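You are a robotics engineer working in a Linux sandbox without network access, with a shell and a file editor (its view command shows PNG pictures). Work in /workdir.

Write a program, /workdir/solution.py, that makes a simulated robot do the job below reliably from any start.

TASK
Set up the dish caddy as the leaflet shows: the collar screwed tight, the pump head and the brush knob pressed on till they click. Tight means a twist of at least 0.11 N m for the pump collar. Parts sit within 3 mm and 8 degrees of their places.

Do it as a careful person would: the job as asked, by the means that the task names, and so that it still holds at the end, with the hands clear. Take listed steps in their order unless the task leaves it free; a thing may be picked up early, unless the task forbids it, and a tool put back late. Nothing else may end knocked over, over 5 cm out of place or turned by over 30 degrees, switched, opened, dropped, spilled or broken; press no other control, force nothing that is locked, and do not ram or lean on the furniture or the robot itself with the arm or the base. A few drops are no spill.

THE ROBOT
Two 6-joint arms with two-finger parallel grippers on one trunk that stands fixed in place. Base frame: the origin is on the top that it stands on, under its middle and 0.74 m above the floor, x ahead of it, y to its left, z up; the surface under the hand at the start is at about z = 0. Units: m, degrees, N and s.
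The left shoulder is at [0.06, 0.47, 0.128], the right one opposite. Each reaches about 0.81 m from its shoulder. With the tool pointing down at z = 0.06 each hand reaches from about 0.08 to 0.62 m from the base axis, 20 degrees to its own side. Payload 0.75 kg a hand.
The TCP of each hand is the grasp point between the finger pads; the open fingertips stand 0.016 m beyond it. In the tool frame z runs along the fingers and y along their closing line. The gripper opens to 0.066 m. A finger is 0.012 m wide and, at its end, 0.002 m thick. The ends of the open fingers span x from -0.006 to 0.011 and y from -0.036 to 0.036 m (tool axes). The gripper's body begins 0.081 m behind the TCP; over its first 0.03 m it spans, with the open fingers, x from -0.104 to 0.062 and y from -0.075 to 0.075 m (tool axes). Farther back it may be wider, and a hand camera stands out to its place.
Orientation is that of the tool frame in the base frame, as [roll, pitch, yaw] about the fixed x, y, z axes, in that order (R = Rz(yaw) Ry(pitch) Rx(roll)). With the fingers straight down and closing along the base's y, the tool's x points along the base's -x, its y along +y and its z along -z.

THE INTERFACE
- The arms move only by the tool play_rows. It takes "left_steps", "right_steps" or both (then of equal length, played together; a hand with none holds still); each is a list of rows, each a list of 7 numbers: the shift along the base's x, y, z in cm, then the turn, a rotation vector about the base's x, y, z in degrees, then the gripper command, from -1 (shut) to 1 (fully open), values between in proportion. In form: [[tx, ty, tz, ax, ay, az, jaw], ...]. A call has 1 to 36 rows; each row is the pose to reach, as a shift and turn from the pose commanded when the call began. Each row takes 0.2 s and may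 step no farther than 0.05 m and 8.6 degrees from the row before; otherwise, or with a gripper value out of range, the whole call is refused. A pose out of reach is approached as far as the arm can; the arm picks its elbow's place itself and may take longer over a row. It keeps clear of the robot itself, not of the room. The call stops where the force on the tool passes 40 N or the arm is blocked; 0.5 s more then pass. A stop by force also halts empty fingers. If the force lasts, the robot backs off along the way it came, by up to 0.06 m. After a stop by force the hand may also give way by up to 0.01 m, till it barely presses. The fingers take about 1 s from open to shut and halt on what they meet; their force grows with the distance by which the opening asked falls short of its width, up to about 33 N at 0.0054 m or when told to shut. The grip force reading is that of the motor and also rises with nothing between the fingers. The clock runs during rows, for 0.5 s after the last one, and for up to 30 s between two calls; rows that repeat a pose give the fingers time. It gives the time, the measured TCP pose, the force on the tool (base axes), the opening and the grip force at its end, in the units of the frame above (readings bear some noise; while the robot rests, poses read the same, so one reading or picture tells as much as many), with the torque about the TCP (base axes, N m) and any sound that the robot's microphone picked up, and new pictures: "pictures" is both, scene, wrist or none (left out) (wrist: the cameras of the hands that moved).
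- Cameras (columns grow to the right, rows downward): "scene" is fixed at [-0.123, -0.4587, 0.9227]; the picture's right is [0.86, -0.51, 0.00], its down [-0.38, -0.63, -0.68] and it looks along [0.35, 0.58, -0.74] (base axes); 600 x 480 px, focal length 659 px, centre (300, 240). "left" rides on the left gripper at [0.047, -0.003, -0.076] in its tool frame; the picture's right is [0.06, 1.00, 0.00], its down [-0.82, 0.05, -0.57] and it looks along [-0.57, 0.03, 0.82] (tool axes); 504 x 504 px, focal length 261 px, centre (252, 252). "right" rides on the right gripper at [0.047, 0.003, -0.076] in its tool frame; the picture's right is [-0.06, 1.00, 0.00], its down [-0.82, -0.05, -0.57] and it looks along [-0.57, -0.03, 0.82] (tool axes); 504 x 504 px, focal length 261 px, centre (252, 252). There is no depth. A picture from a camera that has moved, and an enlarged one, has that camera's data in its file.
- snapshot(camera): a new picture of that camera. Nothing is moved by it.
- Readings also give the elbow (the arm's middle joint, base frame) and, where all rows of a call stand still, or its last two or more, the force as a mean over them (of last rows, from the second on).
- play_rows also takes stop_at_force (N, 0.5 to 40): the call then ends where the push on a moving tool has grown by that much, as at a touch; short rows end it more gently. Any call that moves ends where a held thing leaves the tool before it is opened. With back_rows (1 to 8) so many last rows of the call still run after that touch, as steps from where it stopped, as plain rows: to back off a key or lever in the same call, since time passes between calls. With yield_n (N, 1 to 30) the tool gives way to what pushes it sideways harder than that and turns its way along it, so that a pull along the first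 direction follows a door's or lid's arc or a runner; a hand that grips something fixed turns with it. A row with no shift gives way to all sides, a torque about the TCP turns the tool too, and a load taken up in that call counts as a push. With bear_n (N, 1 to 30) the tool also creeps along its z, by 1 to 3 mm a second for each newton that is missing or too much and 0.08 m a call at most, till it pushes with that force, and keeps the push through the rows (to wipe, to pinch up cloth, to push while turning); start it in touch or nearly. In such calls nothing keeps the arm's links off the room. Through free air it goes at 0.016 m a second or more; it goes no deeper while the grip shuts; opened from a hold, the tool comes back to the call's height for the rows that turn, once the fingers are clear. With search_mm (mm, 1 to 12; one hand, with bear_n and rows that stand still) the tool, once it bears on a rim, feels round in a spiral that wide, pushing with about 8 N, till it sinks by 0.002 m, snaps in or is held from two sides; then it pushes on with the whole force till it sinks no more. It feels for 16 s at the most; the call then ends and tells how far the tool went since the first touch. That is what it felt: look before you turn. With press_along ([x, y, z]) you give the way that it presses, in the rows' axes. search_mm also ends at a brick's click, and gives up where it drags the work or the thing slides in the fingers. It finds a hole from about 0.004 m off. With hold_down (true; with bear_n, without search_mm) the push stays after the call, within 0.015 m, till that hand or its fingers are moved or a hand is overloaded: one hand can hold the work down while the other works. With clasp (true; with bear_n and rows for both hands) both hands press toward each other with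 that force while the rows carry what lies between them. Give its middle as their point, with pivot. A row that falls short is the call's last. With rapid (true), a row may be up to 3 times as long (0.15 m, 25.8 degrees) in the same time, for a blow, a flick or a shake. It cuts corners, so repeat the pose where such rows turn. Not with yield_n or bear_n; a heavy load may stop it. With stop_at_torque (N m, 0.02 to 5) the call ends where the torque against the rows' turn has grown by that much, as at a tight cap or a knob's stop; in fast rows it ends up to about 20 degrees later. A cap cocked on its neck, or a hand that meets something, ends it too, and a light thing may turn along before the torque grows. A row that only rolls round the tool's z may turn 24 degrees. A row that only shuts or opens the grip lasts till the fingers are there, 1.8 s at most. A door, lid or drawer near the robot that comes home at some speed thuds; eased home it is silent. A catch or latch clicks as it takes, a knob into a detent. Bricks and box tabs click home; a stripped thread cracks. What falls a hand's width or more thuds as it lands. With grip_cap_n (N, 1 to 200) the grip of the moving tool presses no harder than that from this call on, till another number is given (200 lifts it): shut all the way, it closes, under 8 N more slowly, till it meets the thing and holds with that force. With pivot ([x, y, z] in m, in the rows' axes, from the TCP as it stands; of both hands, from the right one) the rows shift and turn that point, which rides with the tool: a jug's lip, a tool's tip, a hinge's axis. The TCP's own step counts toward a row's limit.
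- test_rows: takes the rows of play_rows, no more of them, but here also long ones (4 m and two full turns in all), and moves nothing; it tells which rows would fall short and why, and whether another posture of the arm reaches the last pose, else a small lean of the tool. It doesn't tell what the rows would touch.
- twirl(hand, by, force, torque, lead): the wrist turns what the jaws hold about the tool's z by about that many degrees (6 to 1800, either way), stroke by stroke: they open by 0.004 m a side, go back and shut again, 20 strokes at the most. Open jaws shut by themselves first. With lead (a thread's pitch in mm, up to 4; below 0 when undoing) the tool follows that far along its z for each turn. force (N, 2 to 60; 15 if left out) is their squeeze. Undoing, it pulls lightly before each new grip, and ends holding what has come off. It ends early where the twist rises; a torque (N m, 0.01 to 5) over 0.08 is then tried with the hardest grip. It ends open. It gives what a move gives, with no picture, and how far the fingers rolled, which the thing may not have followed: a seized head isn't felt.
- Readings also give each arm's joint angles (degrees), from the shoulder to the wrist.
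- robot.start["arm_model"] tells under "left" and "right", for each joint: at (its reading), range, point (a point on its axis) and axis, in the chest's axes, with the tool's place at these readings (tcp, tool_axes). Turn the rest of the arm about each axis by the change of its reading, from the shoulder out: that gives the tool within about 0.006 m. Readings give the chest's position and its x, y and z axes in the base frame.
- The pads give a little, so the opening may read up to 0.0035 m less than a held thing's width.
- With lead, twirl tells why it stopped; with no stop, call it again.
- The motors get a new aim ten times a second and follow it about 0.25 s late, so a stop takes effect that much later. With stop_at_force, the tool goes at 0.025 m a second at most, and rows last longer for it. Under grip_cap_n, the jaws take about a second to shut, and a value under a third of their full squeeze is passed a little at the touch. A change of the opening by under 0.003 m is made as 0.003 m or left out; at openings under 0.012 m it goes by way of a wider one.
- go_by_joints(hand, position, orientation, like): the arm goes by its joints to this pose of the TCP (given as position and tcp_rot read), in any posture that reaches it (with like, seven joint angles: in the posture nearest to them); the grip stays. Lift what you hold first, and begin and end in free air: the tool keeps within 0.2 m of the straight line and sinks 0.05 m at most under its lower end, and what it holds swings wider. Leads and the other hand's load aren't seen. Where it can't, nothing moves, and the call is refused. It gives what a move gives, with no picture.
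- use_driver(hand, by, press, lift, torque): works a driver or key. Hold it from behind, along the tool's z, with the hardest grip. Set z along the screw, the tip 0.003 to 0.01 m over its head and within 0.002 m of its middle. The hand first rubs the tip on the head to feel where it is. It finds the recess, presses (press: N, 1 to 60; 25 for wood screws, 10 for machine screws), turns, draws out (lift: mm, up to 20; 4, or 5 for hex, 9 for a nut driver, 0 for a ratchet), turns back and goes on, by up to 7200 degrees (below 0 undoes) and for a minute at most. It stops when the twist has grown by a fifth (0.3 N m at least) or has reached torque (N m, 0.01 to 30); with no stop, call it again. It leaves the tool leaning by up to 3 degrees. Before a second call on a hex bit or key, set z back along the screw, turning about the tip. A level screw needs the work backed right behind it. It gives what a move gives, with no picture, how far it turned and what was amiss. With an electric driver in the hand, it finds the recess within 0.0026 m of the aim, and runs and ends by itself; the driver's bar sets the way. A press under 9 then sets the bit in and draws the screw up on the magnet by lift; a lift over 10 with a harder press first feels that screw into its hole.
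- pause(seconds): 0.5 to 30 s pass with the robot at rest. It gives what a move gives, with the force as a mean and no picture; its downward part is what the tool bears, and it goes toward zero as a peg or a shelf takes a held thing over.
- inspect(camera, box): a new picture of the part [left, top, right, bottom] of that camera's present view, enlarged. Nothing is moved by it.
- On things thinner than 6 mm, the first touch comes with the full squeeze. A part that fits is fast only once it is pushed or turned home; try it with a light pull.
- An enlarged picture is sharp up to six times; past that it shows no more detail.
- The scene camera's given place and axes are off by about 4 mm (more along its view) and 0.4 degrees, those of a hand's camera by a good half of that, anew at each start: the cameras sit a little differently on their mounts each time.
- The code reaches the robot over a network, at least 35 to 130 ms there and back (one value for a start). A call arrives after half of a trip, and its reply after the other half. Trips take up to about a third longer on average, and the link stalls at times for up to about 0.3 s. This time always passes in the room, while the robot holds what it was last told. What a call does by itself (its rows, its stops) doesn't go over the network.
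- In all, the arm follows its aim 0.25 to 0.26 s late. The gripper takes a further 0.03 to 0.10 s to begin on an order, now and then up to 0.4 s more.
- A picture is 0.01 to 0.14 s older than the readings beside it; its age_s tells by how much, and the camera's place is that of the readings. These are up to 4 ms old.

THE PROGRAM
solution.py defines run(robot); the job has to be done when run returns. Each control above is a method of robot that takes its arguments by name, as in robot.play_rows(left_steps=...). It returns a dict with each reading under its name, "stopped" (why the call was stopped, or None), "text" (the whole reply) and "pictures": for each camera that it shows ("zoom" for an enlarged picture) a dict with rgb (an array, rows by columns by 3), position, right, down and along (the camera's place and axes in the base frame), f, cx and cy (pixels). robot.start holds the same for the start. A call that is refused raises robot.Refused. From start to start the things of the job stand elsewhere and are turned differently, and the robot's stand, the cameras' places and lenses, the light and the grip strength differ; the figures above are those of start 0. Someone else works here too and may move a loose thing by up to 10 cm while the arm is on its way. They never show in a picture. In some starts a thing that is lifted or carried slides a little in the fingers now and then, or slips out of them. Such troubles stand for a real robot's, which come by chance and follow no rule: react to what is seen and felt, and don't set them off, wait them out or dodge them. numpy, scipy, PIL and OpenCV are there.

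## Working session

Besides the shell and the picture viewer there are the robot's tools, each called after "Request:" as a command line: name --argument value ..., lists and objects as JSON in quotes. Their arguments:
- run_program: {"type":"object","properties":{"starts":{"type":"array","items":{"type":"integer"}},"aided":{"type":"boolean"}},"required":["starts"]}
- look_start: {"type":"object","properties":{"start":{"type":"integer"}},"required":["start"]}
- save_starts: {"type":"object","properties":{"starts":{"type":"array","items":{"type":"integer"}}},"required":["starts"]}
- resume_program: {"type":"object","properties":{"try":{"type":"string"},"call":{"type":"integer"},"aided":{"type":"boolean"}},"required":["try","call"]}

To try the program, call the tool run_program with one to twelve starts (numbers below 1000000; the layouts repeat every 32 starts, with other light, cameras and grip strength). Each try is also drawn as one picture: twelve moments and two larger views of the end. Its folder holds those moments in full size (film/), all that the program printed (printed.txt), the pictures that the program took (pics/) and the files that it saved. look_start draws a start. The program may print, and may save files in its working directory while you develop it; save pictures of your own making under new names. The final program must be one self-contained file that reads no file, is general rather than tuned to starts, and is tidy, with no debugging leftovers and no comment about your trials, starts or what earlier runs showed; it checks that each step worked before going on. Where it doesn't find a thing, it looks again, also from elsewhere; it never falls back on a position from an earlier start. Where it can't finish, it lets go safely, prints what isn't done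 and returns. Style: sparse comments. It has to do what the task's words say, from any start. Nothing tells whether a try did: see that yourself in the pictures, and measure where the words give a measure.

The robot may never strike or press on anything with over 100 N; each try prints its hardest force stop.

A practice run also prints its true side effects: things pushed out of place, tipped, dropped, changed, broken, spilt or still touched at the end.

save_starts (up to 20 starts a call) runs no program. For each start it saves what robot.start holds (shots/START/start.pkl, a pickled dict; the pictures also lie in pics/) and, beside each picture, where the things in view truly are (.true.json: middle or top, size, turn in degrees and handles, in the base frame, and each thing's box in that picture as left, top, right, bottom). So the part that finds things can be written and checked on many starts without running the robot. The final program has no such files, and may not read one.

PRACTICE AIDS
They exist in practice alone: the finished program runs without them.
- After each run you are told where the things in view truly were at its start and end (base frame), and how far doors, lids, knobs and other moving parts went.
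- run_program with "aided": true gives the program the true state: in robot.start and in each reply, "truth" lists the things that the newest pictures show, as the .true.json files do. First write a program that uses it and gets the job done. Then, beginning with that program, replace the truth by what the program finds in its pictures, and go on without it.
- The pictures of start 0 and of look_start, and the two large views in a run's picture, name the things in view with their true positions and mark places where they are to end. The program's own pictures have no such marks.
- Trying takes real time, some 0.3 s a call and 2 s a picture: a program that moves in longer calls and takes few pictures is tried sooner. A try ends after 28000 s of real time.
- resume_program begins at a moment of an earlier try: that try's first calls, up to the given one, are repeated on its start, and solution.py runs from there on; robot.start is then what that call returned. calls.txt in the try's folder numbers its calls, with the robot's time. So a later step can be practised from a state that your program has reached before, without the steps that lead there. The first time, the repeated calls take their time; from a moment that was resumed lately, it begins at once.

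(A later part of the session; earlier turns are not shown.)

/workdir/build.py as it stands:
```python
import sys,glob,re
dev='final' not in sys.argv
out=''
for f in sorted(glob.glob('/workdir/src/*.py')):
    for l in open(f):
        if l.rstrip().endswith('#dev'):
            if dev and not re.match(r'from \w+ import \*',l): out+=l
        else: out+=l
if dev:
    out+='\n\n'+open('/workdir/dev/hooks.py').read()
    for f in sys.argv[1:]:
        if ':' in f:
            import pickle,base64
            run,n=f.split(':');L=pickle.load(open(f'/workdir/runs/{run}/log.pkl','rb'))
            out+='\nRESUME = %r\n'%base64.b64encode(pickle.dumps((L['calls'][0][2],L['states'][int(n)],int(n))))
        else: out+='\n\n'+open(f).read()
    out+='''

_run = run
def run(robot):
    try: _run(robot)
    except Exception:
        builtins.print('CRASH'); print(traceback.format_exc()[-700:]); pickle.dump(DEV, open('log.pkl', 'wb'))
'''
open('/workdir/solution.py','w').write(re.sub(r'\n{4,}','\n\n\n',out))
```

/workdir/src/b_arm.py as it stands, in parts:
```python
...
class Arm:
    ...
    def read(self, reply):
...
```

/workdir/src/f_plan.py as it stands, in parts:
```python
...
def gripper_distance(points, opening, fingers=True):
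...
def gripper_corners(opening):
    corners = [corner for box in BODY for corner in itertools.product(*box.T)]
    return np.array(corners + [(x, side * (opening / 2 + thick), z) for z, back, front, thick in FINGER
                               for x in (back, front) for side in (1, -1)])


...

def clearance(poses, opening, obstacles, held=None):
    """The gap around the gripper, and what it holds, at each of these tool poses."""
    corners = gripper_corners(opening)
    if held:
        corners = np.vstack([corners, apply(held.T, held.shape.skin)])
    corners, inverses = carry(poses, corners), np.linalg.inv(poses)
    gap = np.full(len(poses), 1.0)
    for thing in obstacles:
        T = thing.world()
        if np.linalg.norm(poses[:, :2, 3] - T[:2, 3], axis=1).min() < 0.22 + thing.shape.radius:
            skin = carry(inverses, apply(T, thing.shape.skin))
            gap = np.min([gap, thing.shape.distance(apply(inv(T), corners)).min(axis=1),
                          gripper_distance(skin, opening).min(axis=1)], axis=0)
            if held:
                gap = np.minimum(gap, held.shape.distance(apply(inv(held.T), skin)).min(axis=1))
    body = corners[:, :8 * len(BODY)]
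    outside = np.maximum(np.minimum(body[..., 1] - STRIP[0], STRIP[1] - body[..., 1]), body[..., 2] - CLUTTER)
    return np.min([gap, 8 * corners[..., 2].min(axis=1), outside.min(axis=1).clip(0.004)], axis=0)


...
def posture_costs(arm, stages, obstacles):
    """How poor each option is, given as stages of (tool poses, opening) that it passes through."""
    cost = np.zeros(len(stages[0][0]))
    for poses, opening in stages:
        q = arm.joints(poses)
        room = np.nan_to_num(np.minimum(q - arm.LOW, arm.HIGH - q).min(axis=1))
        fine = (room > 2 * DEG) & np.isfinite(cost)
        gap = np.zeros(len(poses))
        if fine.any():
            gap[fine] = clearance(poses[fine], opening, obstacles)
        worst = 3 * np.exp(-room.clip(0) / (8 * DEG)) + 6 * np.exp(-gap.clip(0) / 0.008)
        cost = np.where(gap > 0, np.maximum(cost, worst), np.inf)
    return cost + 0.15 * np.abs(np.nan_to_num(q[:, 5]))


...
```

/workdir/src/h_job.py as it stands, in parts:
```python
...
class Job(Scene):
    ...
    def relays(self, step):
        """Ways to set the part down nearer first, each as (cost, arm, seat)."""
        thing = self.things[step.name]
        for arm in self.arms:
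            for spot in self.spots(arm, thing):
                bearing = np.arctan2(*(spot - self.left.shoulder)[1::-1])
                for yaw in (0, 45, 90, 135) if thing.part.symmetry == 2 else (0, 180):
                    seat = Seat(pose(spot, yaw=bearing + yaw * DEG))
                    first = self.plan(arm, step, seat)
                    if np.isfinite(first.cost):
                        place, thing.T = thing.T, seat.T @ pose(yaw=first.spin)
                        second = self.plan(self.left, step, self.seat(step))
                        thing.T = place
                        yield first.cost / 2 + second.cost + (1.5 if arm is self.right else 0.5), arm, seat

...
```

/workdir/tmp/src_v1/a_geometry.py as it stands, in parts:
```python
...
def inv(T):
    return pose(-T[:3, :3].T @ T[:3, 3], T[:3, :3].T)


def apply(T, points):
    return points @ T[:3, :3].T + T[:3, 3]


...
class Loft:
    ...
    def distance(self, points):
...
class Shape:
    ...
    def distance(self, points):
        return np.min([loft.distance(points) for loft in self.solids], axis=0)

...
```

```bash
            plan = self.plan(arm, step, seat)
            dev_note("plan", step.name, plan.info)  #dev
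            if not np.isfinite(plan.cost):
                raise Trouble("there is no way to grip it")
            self.go(arm, back(thing.world() @ plan.grasp, step.hover), 0.08)
            if self.sight(arm, thing)[1]:
                break
            if arm is self.right:
                raise Trouble("it has been moved")
        else:
            raise Trouble("it doesn't show clearly")
        target = thing.world() @ plan.grasp
        arm.move(back(target, step.hover - 0.02), within=1.5 * MM)
        arm.move(target, within=MM)
        arm.grip(0, grip_cap_n=step.force)
        arm.grip(0)
        dev_note("gripped", arm.width / MM, arm.reply[arm.side + "_grasp_force"], arm.miss(target) / MM)  #dev
        if not -0.004 - 0.006 * (step.name == "sponge") < arm.width - step.width < 0.003:
            raise Trouble("the grip missed it")
        lift = self.lift_for(thing)
        thing.attach(arm.hand)
        arm.held, arm.hold = thing, arm.width
        thing.T = pose((0, -self.grip_offset(thing, plan), 0)) @ thing.T
        self.look(arm)
        dev_note("in hand", untwist(plan.grasp @ thing.T) / spread(1, 1, 1, 1))  #dev
        arm.move(up(arm.hand.world(), lift))
        return plan.spin

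    @staticmethod
    def grip_offset(thing, plan):
        """How far the gripped point was off the middle between the fingers."""
        return apply(thing.T, apply(plan.grasp, PAD))[1]

    def check_slide(self, arm, view):
        """Find the held part again, wherever it has slid to between the fingers."""
        about = pose(PAD)
        slides = sorted(itertools.product((0, -4, 4), (0, -4, 4, 8), (0, -8, 8)), key=np.linalg.norm)
        starts = [about @ pose((x * MM, 0, z * MM), turn((0, a * DEG, 0))) @ inv(about) @ arm.held.T
                  for x, z, a in slides]
        mark = self.refit(view, arm.held, starts)
        dev_note("slide", round(100 * mark), untwist(arm.held.T @ inv(starts[0])) / spread(1, 1, 1, 1))  #dev

    def over(self, arm, seat, height, nudge=0.0):
        """The tool pose that has the held part this far above the seat."""
        thing = arm.held
        spin = yaw_of(inv(seat.world()) @ thing.world())
        if thing.part.symmetry:
            spin -= wrap(spin, 2 * np.pi / thing.part.symmetry)
        return seat.world() @ pose(np.add((0, 0, height), nudge), yaw=spin) @ inv(thing.T)

    def height_over(self, arm, seat):
        return (inv(seat.world()) @ arm.held.world())[2, 3]

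    def line_up(self, arm, seat, height, nudge):
        for _ in range(4):
            target, foot = self.over(arm, seat, height, nudge), arm.held.T[:3, 3]
            arm.move(target, within=0.6 * MM, point=foot)
            self.look(arm)
            off = arm.miss(self.over(arm, seat, height, nudge), arm.held.T[:3, 3])
            dev_note("offer", height / MM, off / MM)  #dev
            if np.hypot(*off[:2]) < 0.9 * MM:
                return

    def lower(self, arm, seat, gate, end, nudge):
        """Feel the way down through a gate; returns the height that the part has come to."""
        aim = reached = self.height_over(arm, seat)
        while aim > (end if end > 0 else -0.009):
            lag = reached - aim
            if lag > (0.002 if reached < 0.002 else 0.004):
                break
            free = lag < 0.002 and aim < gate - 0.002
            aim = max(aim - 0.01, end) if free and aim > end + 0.003 else min(aim - 0.003, gate - 0.001)
            stopped = arm.follow(arm.line(self.over(arm, seat, aim, nudge), 0.006))
            if stopped:
                raise Trouble(stopped)
            reached = self.height_over(arm, seat)
            dev_note("down", aim / MM, arm.miss(self.over(arm, seat, aim), arm.held.T[:3, 3]) / MM, np.array(arm.reply[arm.side + "_force"]))  #dev
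        return reached

    def put(self, arm, step, seat, spin):
        """Carry the held part over its seat and let it down until it rests there."""
        thing, top = arm.held, seat.gates[0]
        for _ in range(3):
            self.go(arm, seat.world() @ pose((0, 0, top + 0.014), yaw=spin) @ inv(thing.T), 0.03)
            view, in_place = self.sight(arm, seat.parent) if seat.parent else (self.look(arm)[0], True)
            if in_place:
                break
        else:
            raise Trouble(f"the {seat.parent.name} doesn't show clearly")
        self.check_slide(arm, view)
        for nudge in NUDGES:
            for gate, end in zip(seat.gates, [*(np.array(seat.gates[1:]) + 0.006), 0.0]):
                self.line_up(arm, seat, gate + 0.004, nudge)
                reached = self.lower(arm, seat, gate, end, nudge)
                if reached > end + 0.0035:
                    break
            self.check_slide(arm, self.look(arm)[0])
            dev_note("rests at", reached / MM, self.height_over(arm, seat) / MM)  #dev
            if max(reached, self.height_over(arm, seat) - MM) < 0.0035:
                return
            arm.move(up(arm.hand.world(), top + 0.006 - self.height_over(arm, seat)))
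        raise Trouble("it doesn't go in")

    def press(self, arm, seat):
        """Push the held part straight down until it clicks."""
        nudge = np.zeros(3)
        for depth in np.arange(0.005, 0.016, 0.002):
            stopped = arm.follow(arm.line(self.over(arm, seat, -depth, nudge), 0.006))
            off = arm.miss(self.over(arm, seat, 0.0), arm.held.T[:3, 3])
            dev_note("press", depth / MM, off / MM, np.array(arm.reply[arm.side + "_force"]))  #dev
            if any(sound in arm.reply.get("heard", "") for sound in ("snap", "click")):
                return
            if stopped or arm.reply[arm.side + "_force"][2] > 34:
                break
            nudge[:2] -= 0.6 * (off @ seat.world()[:3, :3])[:2]
        raise Trouble("it doesn't click")

    def release(self, arm, step, seat):
        thing = arm.held
        arm.follow([arm.q])
        thing.attach(seat.parent)
        thing.T = seat.T @ pose(yaw=yaw_of(inv(seat.T) @ thing.T)) if seat.parent else levelled(thing.T)
        arm.held = None
        arm.grip(step.ajar, grip_cap_n=200)
        arm.move(back(arm.hand.world(), step.hover))

    def sits(self, arm, thing, home):
        """Whether a new picture shows the thing at that pose on its base."""
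        thing.T = thing.home = home
        view = self.look(arm)[0]
        starts = [home @ pose((0, 0, z)) for z in (0, 0.004, 0.008, 0.014, 0.028)]
        mark, found = self.refit(view, thing, starts, spread(1, 2, 2, 2)), thing.T
        off = untwist(inv(home) @ found)
        dev_note("sits?", thing.name, round(100 * mark), off / spread(1, 1, 1, 1))  #dev
        if mark > DOUBTFUL and np.linalg.norm(off[:3]) < 0.0035 and np.linalg.norm(off[3:5]) < 6 * DEG:
            thing.T = thing.home = home @ pose(yaw=off[5])
            return True
        thing.home = None
        return False

    def confirm(self, arm, thing, home):
        if self.sits(arm, thing, home):
            return
        height = max(0.17, (thing.parent.world() @ home)[2, 3] + 0.1)
        for roll in (-90, 90):
            self.go(arm, self.overhead(arm, thing.parent.world()[:3, 3], height, roll))
            if self.sits(arm, thing, home):
                return
        raise Trouble("it doesn't sit right")

    def screw(self, arm, step):
        """Turn the collar stroke by stroke; the light grip slips before the thread could strip."""
        collar, seat = self.things["collar"], self.seat(step)

        def hand_at(roll, sink=0.0):
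            T = pose(seat.world()[:3, 3] - (0, 0, sink)) @ grasp_pose(-0.003, 0, 0, PAD * (0, 1, 1))
            return T @ pose(yaw=roll - arm.joints(T @ inv(arm.hand.T))[5])

        def roll_to(end, sink=lambda roll: 0.0):
            rolls = np.linspace(arm.q[5], end, int(abs(end - arm.q[5]) / (6 * DEG)) + 2)[1:]
            stopped = arm.follow([arm.joints(hand_at(roll, sink(roll)) @ inv(arm.hand.T)) for roll in rolls])
            if stopped:
                raise Trouble(stopped)

        rolls = np.arange(-156, 157, 24) * DEG
        poses = np.array([hand_at(roll) for roll in rolls])
        clear = clearance(poses, step.wide, self.obstacles(collar, collar.parent)) > 0.003
        runs, count = ndimage.label(clear & arm.allows(arm.joints(poses)))
        if not count:
            raise Trouble("there is no room to turn it")
        rolls = rolls[runs == np.bincount(runs[runs > 0]).argmax()]
        arm.opening = step.width + 0.012
        self.go(arm, back(hand_at(rolls[0]), 0.05), 0.03)
        if not self.sight(arm, collar)[1]:
            raise Trouble("the caddy has been moved")
        turned = 0.0
        while turned < 9 * np.pi and len(rolls) > 1:
            arm.move(hand_at(rolls[0]), within=0.6 * MM)
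            arm.grip(0, grip_cap_n=10 if turned < 5.5 * np.pi else 16)
            arm.grip(0)
            if abs(arm.width - step.width) > 0.003:
                raise Trouble("the grip missed it")
            for roll in rolls[1:]:
                roll_to(roll, lambda at: 1.5 * MM + THREAD_PITCH * (at - rolls[0]) / (2 * np.pi))
                turned += roll - rolls[0] - (roll - rolls[1])
                dev_note("turn", round(turned / DEG), round(100 * arm.twist), arm.reply[arm.side + "_force"][2], arm.miss(hand_at(roll)) / MM)  #dev
                if arm.twist > TIGHT:
                    roll_to(roll + 7 * DEG, lambda at: 1.5 * MM + THREAD_PITCH * (at - rolls[0]) / (2 * np.pi))
                    dev_note("tight?", round(100 * arm.twist))  #dev
                    if arm.twist > TIGHT:
                        break
            tight = arm.twist > TIGHT
            arm.grip(step.width + 0.012, grip_cap_n=200)
            collar.T = collar.home = up(step.seat, -min(THREAD_DEPTH, THREAD_PITCH * turned / (2 * np.pi)))
            if tight:
                arm.move(back(arm.hand.world(), 0.05))
                return self.confirm(arm, collar, up(step.seat, -THREAD_DEPTH))
            roll_to(rolls[0])
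            self.look(arm)
        raise Trouble("it doesn't come tight")

    def do(self, step):
        arm = self.left
        if step.name not in self.things:
            self.find("holder" if step.name == "pump" else step.name)
        thing = self.things[step.name]
        if thing.home is None or thing.parent is not self.things[step.base]:
            self.bring_nearer(step)
            seat = self.seat(step)
            self.put(arm, step, seat, self.pick(arm, step, seat))
            if step.clicks:
                self.press(arm, seat)
            self.release(arm, step, seat)
            self.confirm(arm, thing, thing.T)
        if step.name == "collar":
            self.screw(arm, step)

    def let_go(self, arm, step):
        """Get the hand empty and clear after a trouble."""
        thing = arm.held
        if arm.has_lost_hold():
            thing.attach(None)
            thing.T, arm.held = levelled(thing.T), None
        if arm.held:
            arm.move(up(arm.hand.world(), 0.01))
            if thing.name == "pump":
                seat = Seat(IN_HOLDER, self.things["holder"], [0.038])
            else:
                seat = Seat(pose(self.spots(arm, thing)[0], yaw=yaw_of(thing.world())))
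            self.put(arm, step, seat, yaw_of(inv(seat.world()) @ thing.world()))
            self.release(arm, step, seat)
        else:
            arm.grip(max(arm.width + 0.007, step.ajar), grip_cap_n=200)
            arm.move(back(arm.hand.world(), 0.03))

    def attempt(self, step):
        for _ in range(5):
            try:
                self.do(step)
                self.done.append(step.name)
                return
            except Trouble as trouble:
                print(f"{step.name}: {trouble}")
            for arm in self.arms:
                if arm.hand.world()[2, 3] < 0.27:
                    self.let_go(arm, step)
            self.park(self.right)
        raise Trouble(f"the {step.name} could not be fitted")


def run(robot):
    robot = dev_wrap(robot)  #dev
    job = Job(robot)
    DEV_JOB.append(job)  #dev
    try:
        job.survey(SURVEY)
        dev_survey(job)  #dev
        for step in STEPS:
            job.attempt(step)
    except Trouble as trouble:
        print("Stopped:", trouble)
    job.park(job.left)
    missing = [step.name for step in STEPS if step.name not in job.done]
    print("Not done: " + ", ".join(missing) if missing else "The caddy is set up.")
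    dev_save(job)  #dev
EOF
python3 - <<'EOF'
def sub(f,a,b):
    s=open(f).read(); assert s.count(a)==1,(f,a,s.count(a)); open(f,'w').write(s.replace(a,b))
sub('/workdir/src/d_parts.py','class Thing(Frame):','IN_HOLDER = pose((0, 0, 8 * MM))\n\n\nclass Thing(Frame):')
f='/workdir/dev/hooks.py'
sub(f,"held=a.held and a.held.name) for a in job.arms]","held=a.held and a.held.name, hold=a.hold) for a in job.arms]")
sub(f,"things={n: (t.T, pn(t)) for n, t in job.things.items()}, extra={k: getattr(job, k) for k in ('done',) if hasattr(job, k)}","things={n: (t.T, pn(t)) for n, t in job.things.items()}, homes={n: t.home for n, t in job.things.items()}, extra={k: list(getattr(job, k)) for k in ('done',) if hasattr(job, k)}")
sub(f,"    for f, T in zip(job.fixtures, st['fix']): f.T = T\n","    job.fixtures += [leaflet_fixture(T[0, 3] - .0965, T[1, 3]) for T in st['fix'][3:]]\n    for n, h in st.get('homes', {}).items(): job.things[n].home = h\n")
sub(f,"a.held = job.things.get(d['held']);","a.held = job.things.get(d['held']); a.hold = d.get('hold');")
sub(f,"def dev_save(job):\n","def dev_save(job):\n    DEV['states'][DEV['n']] = dev_state(job)\n")
sub(f,"    print(' '.join(f\"{n}{(t.world()","    print('leaflets', [f.T[:2, 3] / MM for f in job.fixtures[3:]])\n    print(' '.join(f\"{n}{(t.world()")
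sub(f,"def print(*a):\n","def print(*a):\n    if isinstance(a[0], str) and (': ' in a[0] or a[0].startswith(('Stopped', 'The caddy'))): builtins.print(DEV['n'], *[str(x)[:110] for x in a])\n")
EOF
cat > dev/study.py <<'EOF'
import sys,pickle,time;sys.path.insert(0,'../src')
import h_job;from h_job import *
from lay import things,NAME
h_job.dev_note=lambda *a:None
for s in map(int,sys.argv[1:]) if len(sys.argv)>1 else range(32):
    st=pickle.load(open(f'../shots/{s}/start.pkl','rb'));job=Job(type('R',(),dict(start=st)));d=things(s)
    for n,t in d.items():
        if n in NAME:
            job.things[NAME[n]]=Thing(NAME[n],pose((*t['centre'][:2],0),yaw=t['yaw']*DEG))
    miss=[n for n in PARTS if n not in job.things]
    if 'holder' in job.things: job.things['pump']=Thing('pump',IN_HOLDER,job.things['holder'])
    foot=max(.467,max(t.world()[0,3] for t in job.things.values())+.05)
    job.fixtures+=[leaflet_fixture(foot,.2),leaflet_fixture(foot,-.24)]
    o=f'{s} ';t0=time.time()
    for step in STEPS:
        if step.name not in job.things: job.things[step.name]=Thing(step.name,step.seat,job.things[step.base]);o+=f'({step.name}) ';continue
        seat=job.seat(step);p=job.plan(job.left,step,seat);o+=f'{step.name[:3]} {p.cost:.1f}/{p.info[3]:.0f}'
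        if p.cost>EASY and step.name!='pump':
            c,arm,sp=min(job.relays(step),key=lambda r:r[0],default=(np.inf,None,None))
            if c<p.cost or not np.isfinite(c): o+=f'[{c:.1f}{arm and arm.side[0].upper()}]'
        o+=' ';t=job.things[step.name];t.parent=seat.parent;t.T=t.home=seat.T
    print(o,round(time.time()-t0),flush=True)
EOF
cd dev && (python3 study.py $(seq 0 15) > ../tmp/a.txt 2>&1 & python3 study.py $(seq 16 31) > ../tmp/b.txt 2>&1; wait; cat ../tmp/a.txt ../tmp/b.txt)
```

```text
0 bot 0.3/0 pum 3.2/0 col 3.0/6 hea 2.6/0 cup 5.6/-6 bru 4.6/-6 kno inf/-18[6.1L] bas 5.6/0[5.4L] spo 3.6/0  28
1 bot 0.4/0 pum 3.2/0 col 3.6/12 hea 3.1/-12 cup 4.8/0 bru 4.9/-6 kno 3.8/-6 bas 6.1/-12[5.6L] spo 3.7/0  32
2 bot 0.4/0 pum 3.2/0 col 2.7/0 hea 2.7/0 cup 4.8/0 bru 5.2/-6 kno 4.6/-18 bas 4.4/0 spo 3.9/0  32
3 bot 0.3/0 pum 3.2/0 col 2.9/-6 hea 2.9/-6 cup 4.8/0 bru 5.1/0 kno 3.9/0 bas 4.4/0 spo 3.9/0  22
4 bot 0.3/0 pum 3.2/0 col 2.7/0 hea 2.5/-6 cup 5.4/-6 bru 4.8/0 kno 3.5/0 bas 4.8/-6 spo 4.3/-6[4.3L]  17
5 bot 0.4/0 pum 3.2/0 col 3.0/0 hea 2.8/6 cup 5.1/0 bru 6.2/12[5.7L] kno 3.3/0 bas 4.8/0 spo 3.5/0  18
6 bot 0.4/6 pum 3.2/0 col 2.7/0 hea 3.5/0 cup 4.8/0 bru 5.1/-6 kno 4.2/-18 bas 4.6/0 spo 4.3/12[4.2L]  33
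7 bot 0.8/-6 pum 3.2/0 col 3.0/0 hea 3.2/-6 cup 5.2/6 bru 4.8/0 kno 3.5/0 bas 8.4/12[6.7R] spo 3.6/0  28
8 bot 0.3/0 pum 3.2/0 col 2.7/0 hea 2.8/0 cup 9.1/18[7.3L] bru 5.4/-12 kno 5.1/18[4.7L] bas 4.4/0 spo 3.7/6  29
9 bot 0.4/0 pum 3.2/0 col 2.9/0 hea 4.8/-18[4.7L] cup 4.8/0 bru 5.1/-6 kno 4.7/6[4.6L] bas 5.9/0[5.6L] spo 3.5/0  27
10 bot 0.5/0 pum 3.2/0 col 2.9/0 hea 6.5/12[5.7L] cup 4.8/0 bru 4.6/-6 kno 4.8/6[4.7L] bas 4.5/0 spo 3.4/0  26
11 bot 0.6/6 pum 3.2/0 col 3.2/-12 hea 2.4/0 cup 5.3/-6 bru 4.6/-6 kno 3.9/-6 bas 4.9/6 spo 3.9/-6  27
12 bot 0.3/0 pum 3.2/0 col 2.9/0 hea 3.2/0 cup 4.9/0 bru 4.7/0 kno 4.9/18[4.7L] bas 4.6/0 spo inf/-36[5.0R]  32
13 bot 0.5/0 pum 3.2/0 col 2.7/0 hea 4.1/-18 cup 5.1/0 bru 4.8/0 kno 7.3/0[5.9L] bas 7.7/-6[6.5L] spo 3.6/0  30
14 bot 0.3/0 pum 3.2/0 col 2.7/0 hea 2.9/-6 cup 5.0/0 bru 6.3/12[6.0L] kno 3.3/0 bas 4.7/0 spo 4.0/6  25
15 bot 0.4/0 pum 3.2/0 col 3.4/-6 hea 3.0/-6 cup 5.2/0 bru 4.9/-6 kno 4.3/-12 bas 4.7/0 spo 3.5/0  27
16 bot 0.6/-6 pum 3.2/0 col 3.1/6 hea 3.1/0 cup 4.7/0 bru 4.7/-6 kno 4.1/-12 bas 7.9/0[6.6L] spo 4.5/-12[4.4L]  29
17 bot 0.6/0 pum 3.3/0 col 2.9/0 hea 2.5/0 cup 5.3/-6 bru 4.8/-6 kno 3.3/0 bas inf/-36[6.6R] spo 9.9/-30[5.1R]  20
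18 bot 0.6/-6 pum 3.2/0 col 2.7/0 hea 2.6/0 cup 5.0/0 bru 5.2/-6 kno 3.4/0 bas 4.5/0 spo 4.6/-12[4.4L]  23
19 bot 0.4/-6 pum 3.2/0 col 2.7/0 hea 2.9/0 cup 4.8/0 bru 4.7/-6 kno 4.3/6[4.3L] bas 4.7/0 spo 4.0/-6  27
20 bot 0.4/0 pum 3.2/0 col 3.2/-6 hea 3.1/12 cup 4.9/0 bru 5.1/-6 kno 3.4/0 bas 7.5/0[6.4L] spo 3.6/0  20
21 bot 0.7/12 pum 3.2/0 col 2.8/0 hea 2.7/0 cup 5.4/6 bru 6.0/12[5.9L] kno 3.7/-6 bas 4.4/0 spo 4.1/6  38
22 bot 0.4/0 pum 3.2/0 col 3.0/-6 hea 4.2/18 cup 5.1/0 bru 4.6/-6 kno 5.2/18[4.7L] bas 5.3/0 spo 3.6/0  31
23 bot 0.4/0 pum 3.2/0 col 3.6/12 hea 2.5/0 cup 5.1/0 bru 4.8/-6 kno 3.4/0 bas 5.4/-6[5.2L] spo 6.2/24[5.2L]  20
24 bot 0.3/0 pum 3.2/0 col 2.8/0 hea 2.5/0 cup 5.1/-6 bru 5.2/0 kno 3.5/0 bas 4.5/0 spo 3.7/6  22
25 bot 0.3/0 pum 3.2/0 col 3.0/-6 hea 2.8/0 cup 4.8/0 bru 4.7/-6 kno 7.7/6[6.0L] bas 5.6/-6[5.5L] spo 6.9/-24[5.4R]  29
26 bot 0.6/0 pum 3.2/0 col 2.8/0 hea 3.0/-6 cup 5.1/0 bru 4.7/0 kno 3.6/0 bas 6.7/-18[5.7L] spo 3.6/0  26
27 bot 0.6/-6 pum 3.2/0 col 2.9/0 hea 4.1/18 cup 5.5/-12 bru 5.3/6 kno 4.5/-6[4.5L] bas 4.4/0 spo 3.5/0  26
28 bot 0.3/0 pum 3.2/0 col 3.9/-18 hea 2.6/0 cup 5.2/0 bru 4.9/0 kno 4.1/12 bas 4.5/0 spo 3.6/0  31
29 bot 0.4/0 pum 3.2/0 col 2.8/0 hea 2.7/-6 cup 4.7/0 bru 5.1/0 kno 3.9/-12 bas 5.0/6 spo 4.0/-6  34
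30 bot 0.5/0 pum 3.2/0 col 2.9/0 hea 2.9/-6 cup 4.9/0 bru 5.1/0 kno 3.7/0 bas 4.4/0 spo 3.7/0  35
31 bot 0.4/0 pum 3.2/0 col 3.1/0 hea 2.9/0 cup 5.6/-6 bru 4.8/0 kno 3.9/-12 bas 5.6/0[5.4L] spo 6.5/-24[5.3L]  31
```

```bash
cd /workdir && cat > dev/ed.py <<'EOF'
def sub(f,a,b):
    f='/workdir/'+f;s=open(f).read(); assert s.count(a)==1,(f,a,s.count(a)); open(f,'w').write(s.replace(a,b))
EOF
cd dev && python3 - <<'EOF'
from ed import sub
f='src/f_plan.py'
sub(f,'''def clearance(poses, opening, obstacles, held=None):
    """The gap around the gripper, and what it holds, at each of these tool poses."""
    corners = gripper_corners(opening)
    if held:
        corners = np.vstack([corners, apply(held.T, held.shape.skin)])
''','''def clearance(poses, opening, obstacles, held=None, tips=1):
    """The gap around the gripper, and what it holds, at each tool pose; at the fingertips it counts tips times."""

    def worth(points):
        return np.interp(points[..., 2], (-0.06, -0.005), (1, tips))

    corners = gripper_corners(opening)
    if held:
        corners = np.vstack([corners, apply(held.T, held.shape.skin)])
    weights = worth(corners)
''')
sub(f,'''            gap = np.min([gap, thing.shape.distance(apply(inv(T), corners)).min(axis=1),
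                          gripper_distance(skin, opening).min(axis=1)], axis=0)
''','''            gap = np.min([gap, (thing.shape.distance(apply(inv(T), corners)) * weights).min(axis=1),
                          (gripper_distance(skin, opening) * worth(skin)).min(axis=1)], axis=0)
''')
sub(f,"clearance(poses[fine], opening, obstacles)","clearance(poses[fine], opening, obstacles, tips=6)")
f='src/h_job.py'
sub(f,"(1.5 if arm is self.right else 0.5)","(2 if arm is self.right else 1)")
EOF
(python3 study.py $(seq 0 15) > ../tmp/a.txt 2>&1 & python3 study.py $(seq 16 31) > ../tmp/b.txt 2>&1; wait; cat ../tmp/a.txt ../tmp/b.txt | sed -E 's/[a-z]{3} [01]\.[0-9]\/-?[06] //g')
```

```text
0 cup 2.4/-6 kno inf/-18[3.8L] bas 2.1/0  9
1 hea 1.1/-12 kno 0.8/-12 bas 2.6/-12  1
2 bru 1.8/-12 kno 1.0/-12  1
3 bru 1.8/-12 kno 0.7/-12  1
4 cup 2.2/-12  1
5 cup 1.9/-12 bru 2.8/12 kno 0.5/-12  1
6 bru 1.6/-12 kno 1.3/-18 spo 1.1/12  1
7 cup 2.1/-6 bru 1.6/12 bas 4.9/-12[3.7L]  4
8 cup 6.3/-18[4.7L] bru 1.8/-12 kno 1.9/18  9
9 hea 2.2/-18 kno 1.8/-18 bas 2.4/0  1
10 hea 4.4/12[4.2L] kno 1.9/-12  3
11 col 0.8/-12 cup 2.1/-12 kno 0.9/-12  1
12 kno 1.8/18 spo inf/-36[2.5R]  3
13 cup 2.0/-6 bru 1.8/12 kno 4.7/0[3.5L] bas 4.2/-6[3.5L]  13
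14 bru 2.9/12  1
15 cup 2.0/-6 kno 1.2/-12  1
16 kno 1.1/-12 spo 1.4/12  1
17 cup 2.1/-12 kno 0.5/-12 bas inf/-36[3.6R] spo 7.0/-30[2.6R]  5
18 kno 0.6/-12 spo 1.4/18  2
19 kno 1.0/-12  2
20 hea 1.1/12 bru 1.8/-12 kno 0.5/-12 bas 4.1/0[3.4L]  4
21 bot 0.6/12 cup 2.4/-6 bru 2.6/12  2
22 hea 2.4/18 kno 2.0/18  2
23 col 1.3/12 bru 1.5/-12 spo 2.9/24  1
24 cup 2.0/-6  1
25 kno 4.9/-12[3.3L] bas 2.1/-6 spo 3.7/24[2.9R]  15
26 bas 3.2/-18  2
27 cup 2.2/-12 bru 1.9/12 kno 1.3/18  1
28 col 1.6/-18 cup 2.0/-6 kno 1.0/12  1
29 bru 2.1/12 kno 0.7/-12  1
30 bru 1.8/-12 kno 0.9/-12  1
31 cup 2.4/-6 bru 1.7/12 kno 1.0/12 bas 2.1/0 spo 3.2/24  1
```

```bash
cd /workdir && python3 build.py && python3 -c "import ast;ast.parse(open('solution.py').read())"
```

```text
(no output)
```

Request:
run_program --starts '[100,108,128]' --aided true

```text
start 100: the program ran to its end; ended at 607 s after 311 calls; force stops 1, the hardest at 48 N; side effects: caddy collar is still touched; caddy head is still touched; picture: runs/013_start100/film.png
truly, at the start (base frame, m): stoneware caddy middle [0.195, 0.225, 0.017], turned 2.0 degrees; amber soap bottle middle [0.344, 0.139, 0.052], turned 91.0 degrees; soap pump middle [0.213, 0.392, 0.068], turned -102.0 degrees; drip cup middle [0.447, 0.358, 0.013], turned -101.0 degrees; pot brush middle [0.135, 0.051, 0.023], turned 52.0 degrees; sponge basket middle [0.443, 0.063, 0.023], turned 99.0 degrees; dry orange sponge middle [0.308, -0.042, 0.036], turned -74.0 degrees; pump collar middle [0.231, 0.087, 0.008], turned -78.0 degrees; pump head middle [0.338, 0.242, 0.009], turned 59.0 degrees; brush knob middle [0.219, 0.031, 0.014], turned -17.0 degrees; burr ring middle [0.405, -0.365, 0.012], turned -90.0 degrees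; shaft bridge middle [0.325, -0.37, 0.008], turned -90.0 degrees; mill crank middle [0.255, -0.377, 0.019], turned -90.0 degrees; mill case middle [0.365, -0.24, 0.037], turned -90.0 degrees; wooden pump holder middle [0.213, 0.391, 0.023], turned -102.0 degrees; coffee mill leaflet middle [0.614, -0.24, 0.133], turned -90.0 degrees
truly, at the end (base frame, m): stoneware caddy middle [0.214, 0.196, 0.017], turned 0.0 degrees; amber soap bottle middle [0.34, 0.469, 0.228], turned 164.0 degrees; drip cup middle [0.447, 0.358, 0.013], turned -101.0 degrees; pot brush middle [0.135, 0.051, 0.023], turned 52.0 degrees; sponge basket middle [0.443, 0.063, 0.023], turned 99.0 degrees; dry orange sponge middle [0.308, -0.042, 0.036], turned -74.0 degrees; pump collar middle [0.334, 0.47, 0.276], turned -28.0 degrees; pump head middle [0.341, 0.468, 0.309], turned 75.0 degrees; brush knob middle [0.219, 0.031, 0.014], turned -17.0 degrees; mill crank middle [0.255, -0.377, 0.019], turned -90.0 degrees; shaft bridge middle [0.325, -0.37, 0.008], turned -90.0 degrees; burr ring middle [0.405, -0.365, 0.012], turned -90.0 degrees; wooden pump holder middle [0.213, 0.392, 0.023], turned -103.0 degrees; mill case middle [0.365, -0.24, 0.037], turned -90.0 degrees; grounds drawer middle [0.245, -0.242, 0.018], turned 0.0 degrees; coarse strainer middle [0.3, 0.72, 0.019], turned -90.0 degrees
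175 collar: stopped in row 5 (left hand): the held thing left the tool; the commanded pose is now the measured one
215 collar: stopped in row 6 (left hand): the held thing left the tool; the commanded pose is now the measured one
232 collar: stopped in row 5 (left hand): the held thing left the tool; the commanded pose is now the measured one
248 collar: stopped in row 5 (left hand): the held thing left the tool; the commanded pose is now the measured one
308 head: it doesn't click
310 Stopped: stopped in row 21 (left hand): the force on the tool passed its limit at 48 N (the readings are from after the
311 Not done: head, cup, brush, knob, basket, sponge

start 108: the program ran to its end; ended at 420 s after 217 calls; force stops 1, the hardest at 57 N; side effects: caddy collar is still touched; caddy head is still touched; picture: runs/013_start108/film.png
truly, at the start (base frame, m): stoneware caddy middle [0.339, 0.142, 0.017], turned 8.0 degrees; amber soap bottle middle [0.374, 0.302, 0.052], turned 114.0 degrees; soap pump middle [0.235, 0.376, 0.068], turned -100.0 degrees; drip cup middle [0.38, 0.411, 0.013], turned 60.0 degrees; pot brush middle [0.139, 0.194, 0.023], turned -112.0 degrees; sponge basket middle [0.316, 0.021, 0.023], turned 177.0 degrees; dry orange sponge middle [0.365, -0.078, 0.036], turned 108.0 degrees; pump collar middle [0.289, 0.25, 0.008], turned 105.0 degrees; pump head middle [0.139, 0.327, 0.009], turned -95.0 degrees; brush knob middle [0.172, -0.052, 0.014], turned 145.0 degrees; burr ring middle [0.355, -0.415, 0.012], turned -90.0 degrees; shaft bridge middle [0.275, -0.42, 0.008], turned -90.0 degrees; mill case middle [0.315, -0.29, 0.037], turned -90.0 degrees; mill crank middle [0.205, -0.427, 0.019], turned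 -90.0 degrees; coffee mill leaflet middle [0.564, -0.29, 0.133], turned -90.0 degrees; wooden pump holder middle [0.235, 0.376, 0.023], turned -100.0 degrees
truly, at the end (base frame, m): stoneware caddy middle [0.34, 0.141, 0.017], turned 8.0 degrees; amber soap bottle middle [0.318, 0.468, 0.232], turned 162.0 degrees; soap pump middle [0.32, 0.469, 0.253], turned -67.0 degrees; drip cup middle [0.38, 0.411, 0.013], turned 60.0 degrees; pot brush middle [0.139, 0.194, 0.023], turned -112.0 degrees; sponge basket middle [0.316, 0.021, 0.023], turned 177.0 degrees; dry orange sponge middle [0.365, -0.078, 0.036], turned 108.0 degrees; pump collar middle [0.323, 0.469, 0.28], turned 165.0 degrees; pump head middle [0.338, 0.467, 0.311], turned 76.0 degrees; brush knob middle [0.172, -0.052, 0.014], turned 145.0 degrees; burr ring middle [0.355, -0.415, 0.012], turned -90.0 degrees; shaft bridge middle [0.275, -0.42, 0.008], turned -90.0 degrees; wooden pump holder middle [0.238, 0.375, 0.023], turned -100.0 degrees; mill crank middle [0.205, -0.427, 0.019], turned -90.0 degrees; mill case middle [0.315, -0.29, 0.037], turned -90.0 degrees; coarse strainer middle [0.25, 0.67, 0.019], turned -90.0 degrees
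214 head: it doesn't click
216 Stopped: stopped in row 17 (left hand): the force on the tool passed its limit at 57 N (the readings are from after the
217 Not done: head, cup, brush, knob, basket, sponge

start 128: the program ran to its end; ended at 416 s after 219 calls; force stops 1, the hardest at 47 N; side effects: caddy collar is still touched; caddy head is still touched; picture: runs/013_start128/film.png
truly, at the start (base frame, m): stoneware caddy middle [0.341, 0.173, 0.017], turned -99.0 degrees; amber soap bottle middle [0.367, 0.381, 0.052], turned -152.0 degrees; soap pump middle [0.241, 0.318, 0.068], turned -87.0 degrees; drip cup middle [0.45, 0.041, 0.013], turned -90.0 degrees; pot brush middle [0.19, 0.078, 0.023], turned 93.0 degrees; sponge basket middle [0.204, -0.063, 0.023], turned -106.0 degrees; dry orange sponge middle [0.359, 0.012, 0.036], turned -25.0 degrees; pump collar middle [0.449, 0.34, 0.008], turned -163.0 degrees; pump head middle [0.229, 0.159, 0.009], turned -87.0 degrees; brush knob middle [0.462, -0.088, 0.014], turned 104.0 degrees; burr ring middle [0.405, -0.415, 0.012], turned -90.0 degrees; shaft bridge middle [0.325, -0.42, 0.008], turned -90.0 degrees; mill case middle [0.365, -0.29, 0.037], turned -90.0 degrees; coffee mill leaflet middle [0.614, -0.29, 0.133], turned -90.0 degrees; wooden pump holder middle [0.241, 0.318, 0.023], turned -87.0 degrees; burr shaft middle [0.415, -0.18, 0.052], turned -90.0 degrees
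truly, at the end (base frame, m): stoneware caddy middle [0.342, 0.172, 0.017], turned -99.0 degrees; amber soap bottle middle [0.319, 0.47, 0.23], turned -164.0 degrees; soap pump middle [0.322, 0.471, 0.251], turned -60.0 degrees; drip cup middle [0.45, 0.041, 0.013], turned -90.0 degrees; pot brush middle [0.19, 0.078, 0.023], turned 93.0 degrees; sponge basket middle [0.204, -0.063, 0.023], turned -106.0 degrees; dry orange sponge middle [0.359, 0.012, 0.036], turned -25.0 degrees; pump collar middle [0.325, 0.472, 0.279], turned 131.0 degrees; pump head middle [0.316, 0.47, 0.311], turned -75.0 degrees; brush knob middle [0.462, -0.088, 0.014], turned 104.0 degrees; mill crank middle [0.255, -0.427, 0.019], turned -90.0 degrees; shaft bridge middle [0.325, -0.42, 0.008], turned -90.0 degrees; burr ring middle [0.405, -0.415, 0.012], turned -90.0 degrees; mill case middle [0.365, -0.29, 0.037], turned -90.0 degrees; wooden pump holder middle [0.242, 0.318, 0.023], turned -87.0 degrees; grounds drawer middle [0.245, -0.292, 0.018], turned 0.0 degrees
216 head: it doesn't click
218 Stopped: stopped in row 17 (left hand): the force on the tool passed its limit at 47 N (the readings are from after the
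219 Not done: head, cup, brush, knob, basket, sponge
```

```bash
cd /workdir && head -14 runs/013_start108/dev.txt | cut -c1-200; grep -n -A75 "plan collar" runs/013_start108/dev.txt | cut -d- -f2- | cut -c1-150 | grep -v "turn" ; grep -A45 "plan head" runs/013_start108/dev.txt | cut -c1-170
```

```text
23 gauged 6 of 8
23 found head 77 [152.8 325.6]
23 found collar 73 [290.5 250.4]
23 found cup 71 [381. 410.]
23 found sponge 70 [366.  -78.9]
23 found brush 69 [139.5 193.6]
23 found knob 67 [172.8 -53.2]
23 found holder 62 [236.7 375.3]
23 found bottle 61 [376.6 301.3]
23 found basket 55 [318.2  21. ]
error [-0.2  0.5 -0.8 -0.3  0.2 -2.4  0.1  0.1  0.1  0.  -0.1 -0.  -0.1 -0.1 -0.1  0.  -0.1 -0.1] cpu 25
leaflets [array([566.5, 158. ]), array([ 562.5, -294. ])]
caddy[ 0.3 -2.5] head[13.5 -1.9] collar[ 0.4 -1.4] cup[ 1.7 -2.9] sponge[-1.6 -3.3] brush[-0.5 -1.2] knob[-2.1 -1.6] holder[ 1.7 -1.9] pump[ 1.7 -1.9] bottle[ 1.4 -2.9] basket[-0.5 -2.4]
23 plan bottle [  0.2 270.  270.    0. ]
60:81 plan collar [  0.4 300.  330.    0. ]
83 look caddy:0.77 collar:0.85 pump:0.25 bottle:0.75 [-0.  -0.   0.8 -0.1 -0.2  0. ] 
89 gripped 31.8 21.8 [1.  0.1 0.4]
90 look caddy:0.72 collar:0.71 [ 0.  -0.   0.2  0.1 -0.1  0. ] held err [ 0.1 -0.2  0.4] tilt 0.1/0
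90 in hand [ 0.1  0.  -0.6  0.2 -0.  -0.1]
93 look caddy:0.85 collar:0.61 pump:0.79 bottle:0.66 basket:0.72 [-0.1  0.1  0.1  0.   0.1 -0. ] held err [-0.   0.1 -0.1] tilt 0.9/1
93 slide 60 [-0.   0.   0.1 -0.  -0.  -0. ]
98 look caddy:0.86 collar:0.64 pump:0.93 bottle:0.63 basket:0.86 [-0.   0.  -0.  -0.   0.1  0. ] held err [ 0.1  0.6 -0.1] tilt 0.7/1
98 offer 38.0 [ 0.9 -0.5 -0. ]
101 look caddy:0.84 collar:0.63 pump:0.90 bottle:0.55 basket:0.89 [ 0.1  0.1 -0.1  0.   0.2 -0. ] held err [0.5 0.5 1. ] tilt 0.2/0
101 offer 38.0 [-0.5 -0.5  0. ]
102 down 33.0 [-0.  -0.2  0.4] [  7.5 -11.5   2.4]
103 down 30.0 [-0.4  1.2 -1.2] [ 2.  -3.2  5.7]
104 down 20.0 [-0.  -0.1 -0.1] [ 1.6 -1.3  4.8]
105 down 16.0 [-0.4  0.5 -1.3] [ 1.2 -2.   6. ]
109 look caddy:0.84 collar:0.73 pump:0.85 bottle:0.65 basket:0.87 [ 0.  -0.  -0.2  0.   0.1  0. ] held err [-0.5  0.1  0.7] tilt 0.4/1
109 offer 14.0 [-1.1  0.5  0.7]
111 look caddy:0.85 collar:0.65 pump:0.78 bottle:0.63 basket:0.87 [-0.   0.  -0.4  0.1  0.1 -0. ] held err [-0.2  0.7  0.9] tilt 0.2/0
111 offer 14.0 [-0.   0.2 -1.1]
112 down 9.0 [-0.1 -0.4 -1.4] [ 1.5 -1.1  5.7]
113 down 6.0 [-0.6 -0.3  0. ] [ 0.9 -0.7  3.7]
114 down 0.0 [0.  0.2 0.7] [ 0.1 -2.2  7.8]
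115 down -3.0 [ 0.5 -0.4  3.4] [ 1.1 -0.9 12.4]
116 look caddy:0.84 collar:0.69 pump:0.76 bottle:0.75 basket:0.87 [0.  0.  0.2 0.  0.  0. ] held err [0.3 0.1 0.6] tilt 0.3/0
116 slide 68 [-0.  -0.1 -0.1 -0.4  0.5  0.1]
116 rests at 0.4 -0.3
120 look caddy:0.84 collar:0.77 pump:0.68 bottle:0.76 basket:0.78 [-0.  -0.   0.4  0.  -0.   0. ] 
120 sits? collar 79 [ 0.5 -0.2 -0.   0.3 -1.1  0.1]
123 look caddy:0.83 collar:0.85 pump:0.71 bottle:0.79 [-0.   0.1  0.1  0.   0.  -0. ] 
144 look caddy:0.84 collar:0.75 pump:0.74 bottle:0.68 basket:0.88 [ 0.1 -0.   0.  -0.  -0.   0. ] 
164 look caddy:0.83 collar:0.73 pump:0.79 bottle:0.71 [-0.   0.   0.2  0.  -0.  -0. ] 
178 tight? 25
181 look caddy:0.72 collar:0.74 pump:0.72 bottle:0.64 basket:0.72 [-0.   0.   0.4 -0.  -0.   0. ] 
181 sits? collar 78 [ 0.1 -0.4  0.6 -0.3 -0.2 -0. ]
181 plan head [  1.1 290.  290.    0. ]
183 look head:0.62 [ 0.1 -0.1  0.5 -0.  -0.   0. ] 
190 gripped 20.7 28.7 [-0.5 -0.3 -0.6]
191 look head:0.59 [ 0. -0.  0. -0.  0.  0.] 
191 in hand [-0.4  0.8  0.7  0.7  0.5 -0.9]
195 look caddy:0.85 head:0.69 collar:0.69 pump:0.69 bottle:0.79 basket:0.61 [ 0.1  0.   0.3 -0.   0.1  0. ] 
195 slide 69 [ 0.3  0.1 -0.5  1.5 -0.4  0.5]
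200 look caddy:0.85 head:0.64 collar:0.71 pump:0.53 bottle:0.76 basket:0.85 [-0.  -0.   0.2  0.1  0.  -0. ] 
200 offer 14.0 [-1.3 -0.2 -0.3]
181 plan head [  1.1 290.  290.    0. ]
183 look head:0.62 [ 0.1 -0.1  0.5 -0.  -0.   0. ] 
190 gripped 20.7 28.7 [-0.5 -0.3 -0.6]
191 look head:0.59 [ 0. -0.  0. -0.  0.  0.] 
191 in hand [-0.4  0.8  0.7  0.7  0.5 -0.9]
195 look caddy:0.85 head:0.69 collar:0.69 pump:0.69 bottle:0.79 basket:0.61 [ 0.1  0.   0.3 -0.   0.1  0. ] 
195 slide 69 [ 0.3  0.1 -0.5  1.5 -0.4  0.5]
200 look caddy:0.85 head:0.64 collar:0.71 pump:0.53 bottle:0.76 basket:0.85 [-0.  -0.   0.2  0.1  0.  -0. ] 
200 offer 14.0 [-1.3 -0.2 -0.3]
203 look caddy:0.81 head:0.65 collar:0.73 pump:0.60 bottle:0.74 basket:0.81 [ 0.1 -0.   0.2  0.   0.  -0. ] 
203 offer 14.0 [-0.2  0.2 -0.3]
204 down 9.0 [-0.1 -0.1 -1.1] [ 0.7 -4.8  8.4]
205 down 6.0 [-0.  -1.1  1.5] [ 1.3 -0.3  8.1]
206 down 0.0 [ 0.2 -0.5  3.1] [-2.9  3.2  8.6]
207 SOUND heard snap
207 down -3.0 [ 0.5 -0.5  3.7] [ 1.7 -5.1 17.6]
208 look caddy:0.87 head:0.66 collar:0.69 bottle:0.62 basket:0.86 [-0.  -0.   0.3 -0.  -0.   0. ] 
208 slide 65 [ 0.2 -0.  -0.5 -0.1  0.7 -0.1]
208 rests at 0.7 1.6
209 press 5.0 [0.  0.1 1.3] [-3.6  6.9 12.4]
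210 press 7.0 [ 0. -1.  1.] [ 0.4 -2.3 21.1]
211 press 9.0 [ 0.1 -1.4  0.8] [-1.  -0.6 21. ]
212 press 11.0 [ 0.3 -1.1 -0.3] [ 1.8 -3.9 21.1]
213 press 13.0 [ 0.3 -0.8 -1.3] [ 1.  -1.3 21.7]
214 press 15.0 [ 0.4 -0.2 -2.5] [ 0.6 -2.6 22.8]
head: it doesn't click
216 STOPPED stopped in row 17 (left hand): the force on the tool passed its limit at 57 N (the readings are from after the stop); the commanded pose is now the measured o
Stopped: stopped in row 17 (left hand): the force on the tool passed its limit at 57 N (the readings are from after the stop); the commanded pose is now the measured one
Not done: head, cup, brush, knob, basket, sponge
cpu 34 calls 217 time 420.0
```

```bash
cd /workdir && grep -E "^(1[2-9]|2[0-6])[0-9] " runs/013_start100/dev.txt | cut -c1-130 | awk '/turn/{printf "%s:%s/%s ", $3,$4,$5; next} {print}' | head -70
```

```text
24:10/4.0 48:8/3.9 72:5/6.0 96:5/9.3 120:4/10.0 144:2/10.8 168:4/8.2 192:8/4.7 216:0/0.9 240:3/0.6 264:10/-0.5 288:9/2.7 312:7/7.7 139 look caddy:0.84 collar:0.74 pump:0.82 bottle:0.77 [-0.   0.  -0.1 -0.1 -0.1 -0. ] 
336:1/13.9 360:7/13.1 384:-2/5.7 408:7/5.5 432:4/6.3 456:0/6.0 480:3/4.7 504:5/2.0 528:5/1.7 552:10/-0.5 576:3/0.2 600:2/5.6 624:12/2.8 159 look caddy:0.78 collar:0.70 pump:0.83 bottle:0.76 [-0.   0.  -0.1 -0.1 -0.  -0. ] 
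648:2/12.2 672:6/10.3 696:7/6.4 720:3/8.8 744:23/12.2 168 tight? 16
768:26/3.9 170 tight? 16
792:9/2.5 816:23/4.2 173 tight? 15
840:6/2.1 175 STOPPED stopped in row 5 (left hand): the held thing left the tool; the commanded pose is now the measured one
181 look caddy:0.24 collar:0.25 pump:0.19 bottle:0.44 [-0.4 -0.2 -1.6  0.4 -0.  -0. ] 
181 found caddy 57 [185.  215.1]
181 look caddy:0.86 collar:0.78 pump:0.76 bottle:0.82 [-0.1 -0.2 -0.5 -0.1 -0.  -0. ] 
24:10/1.4 48:20/6.2 187 tight? 16
72:15/-1.0 96:12/4.3 120:10/3.3 144:24/5.7 192 tight? 12
168:17/3.2 192:10/3.7 216:17/2.6 240:17/7.7 264:16/0.4 288:17/1.0 312:13/1.0 203 look caddy:0.82 collar:0.51 pump:0.83 bottle:0.63 [ 0.  -0.  -0.3 -0.2 -0.2 -0. ] 
336:18/8.3 360:14/-0.1 384:22/6.9 213 tight? 5
408:4/9.5 215 STOPPED stopped in row 6 (left hand): the held thing left the tool; the commanded pose is now the measured one
221 look caddy:0.44 collar:0.18 pump:0.16 bottle:0.23 [-0.3  0.2 -1.3  0.3 -0.3 -0. ] 
221 found caddy 45 [192.8 212.6]
221 look caddy:0.85 collar:0.60 pump:0.79 bottle:0.79 [-0.2 -0.2 -0.1 -0.2 -0.1 -0. ] 
24:16/9.1 48:13/0.5 72:14/6.3 96:19/9.6 232 STOPPED stopped in row 5 (left hand): the held thing left the tool; the commanded pose is now the measured one
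238 look caddy:0.18 collar:0.27 pump:0.12 bottle:0.21 [ 0.   0.2 -0.5  0.  -0.1  0. ] 
238 found caddy 60 [201.7 205.7]
238 look caddy:0.86 collar:0.64 pump:0.77 bottle:0.76 [-0.  -0.1 -0.3 -0.2 -0.  -0. ] 
24:19/8.5 48:16/3.7 72:10/2.2 96:14/9.0 120:11/4.1 248 STOPPED stopped in row 5 (left hand): the held thing left the tool; the commanded pose is now the measured one
254 look caddy:0.85 collar:0.33 pump:0.57 bottle:0.43 [-0.3  0.4 -0.1 -0.1 -0.3 -0. ] 
24:19/8.7 48:16/5.7 72:17/6.1 96:19/7.9 120:15/11.6 144:29/12.2 267 tight? 27
```

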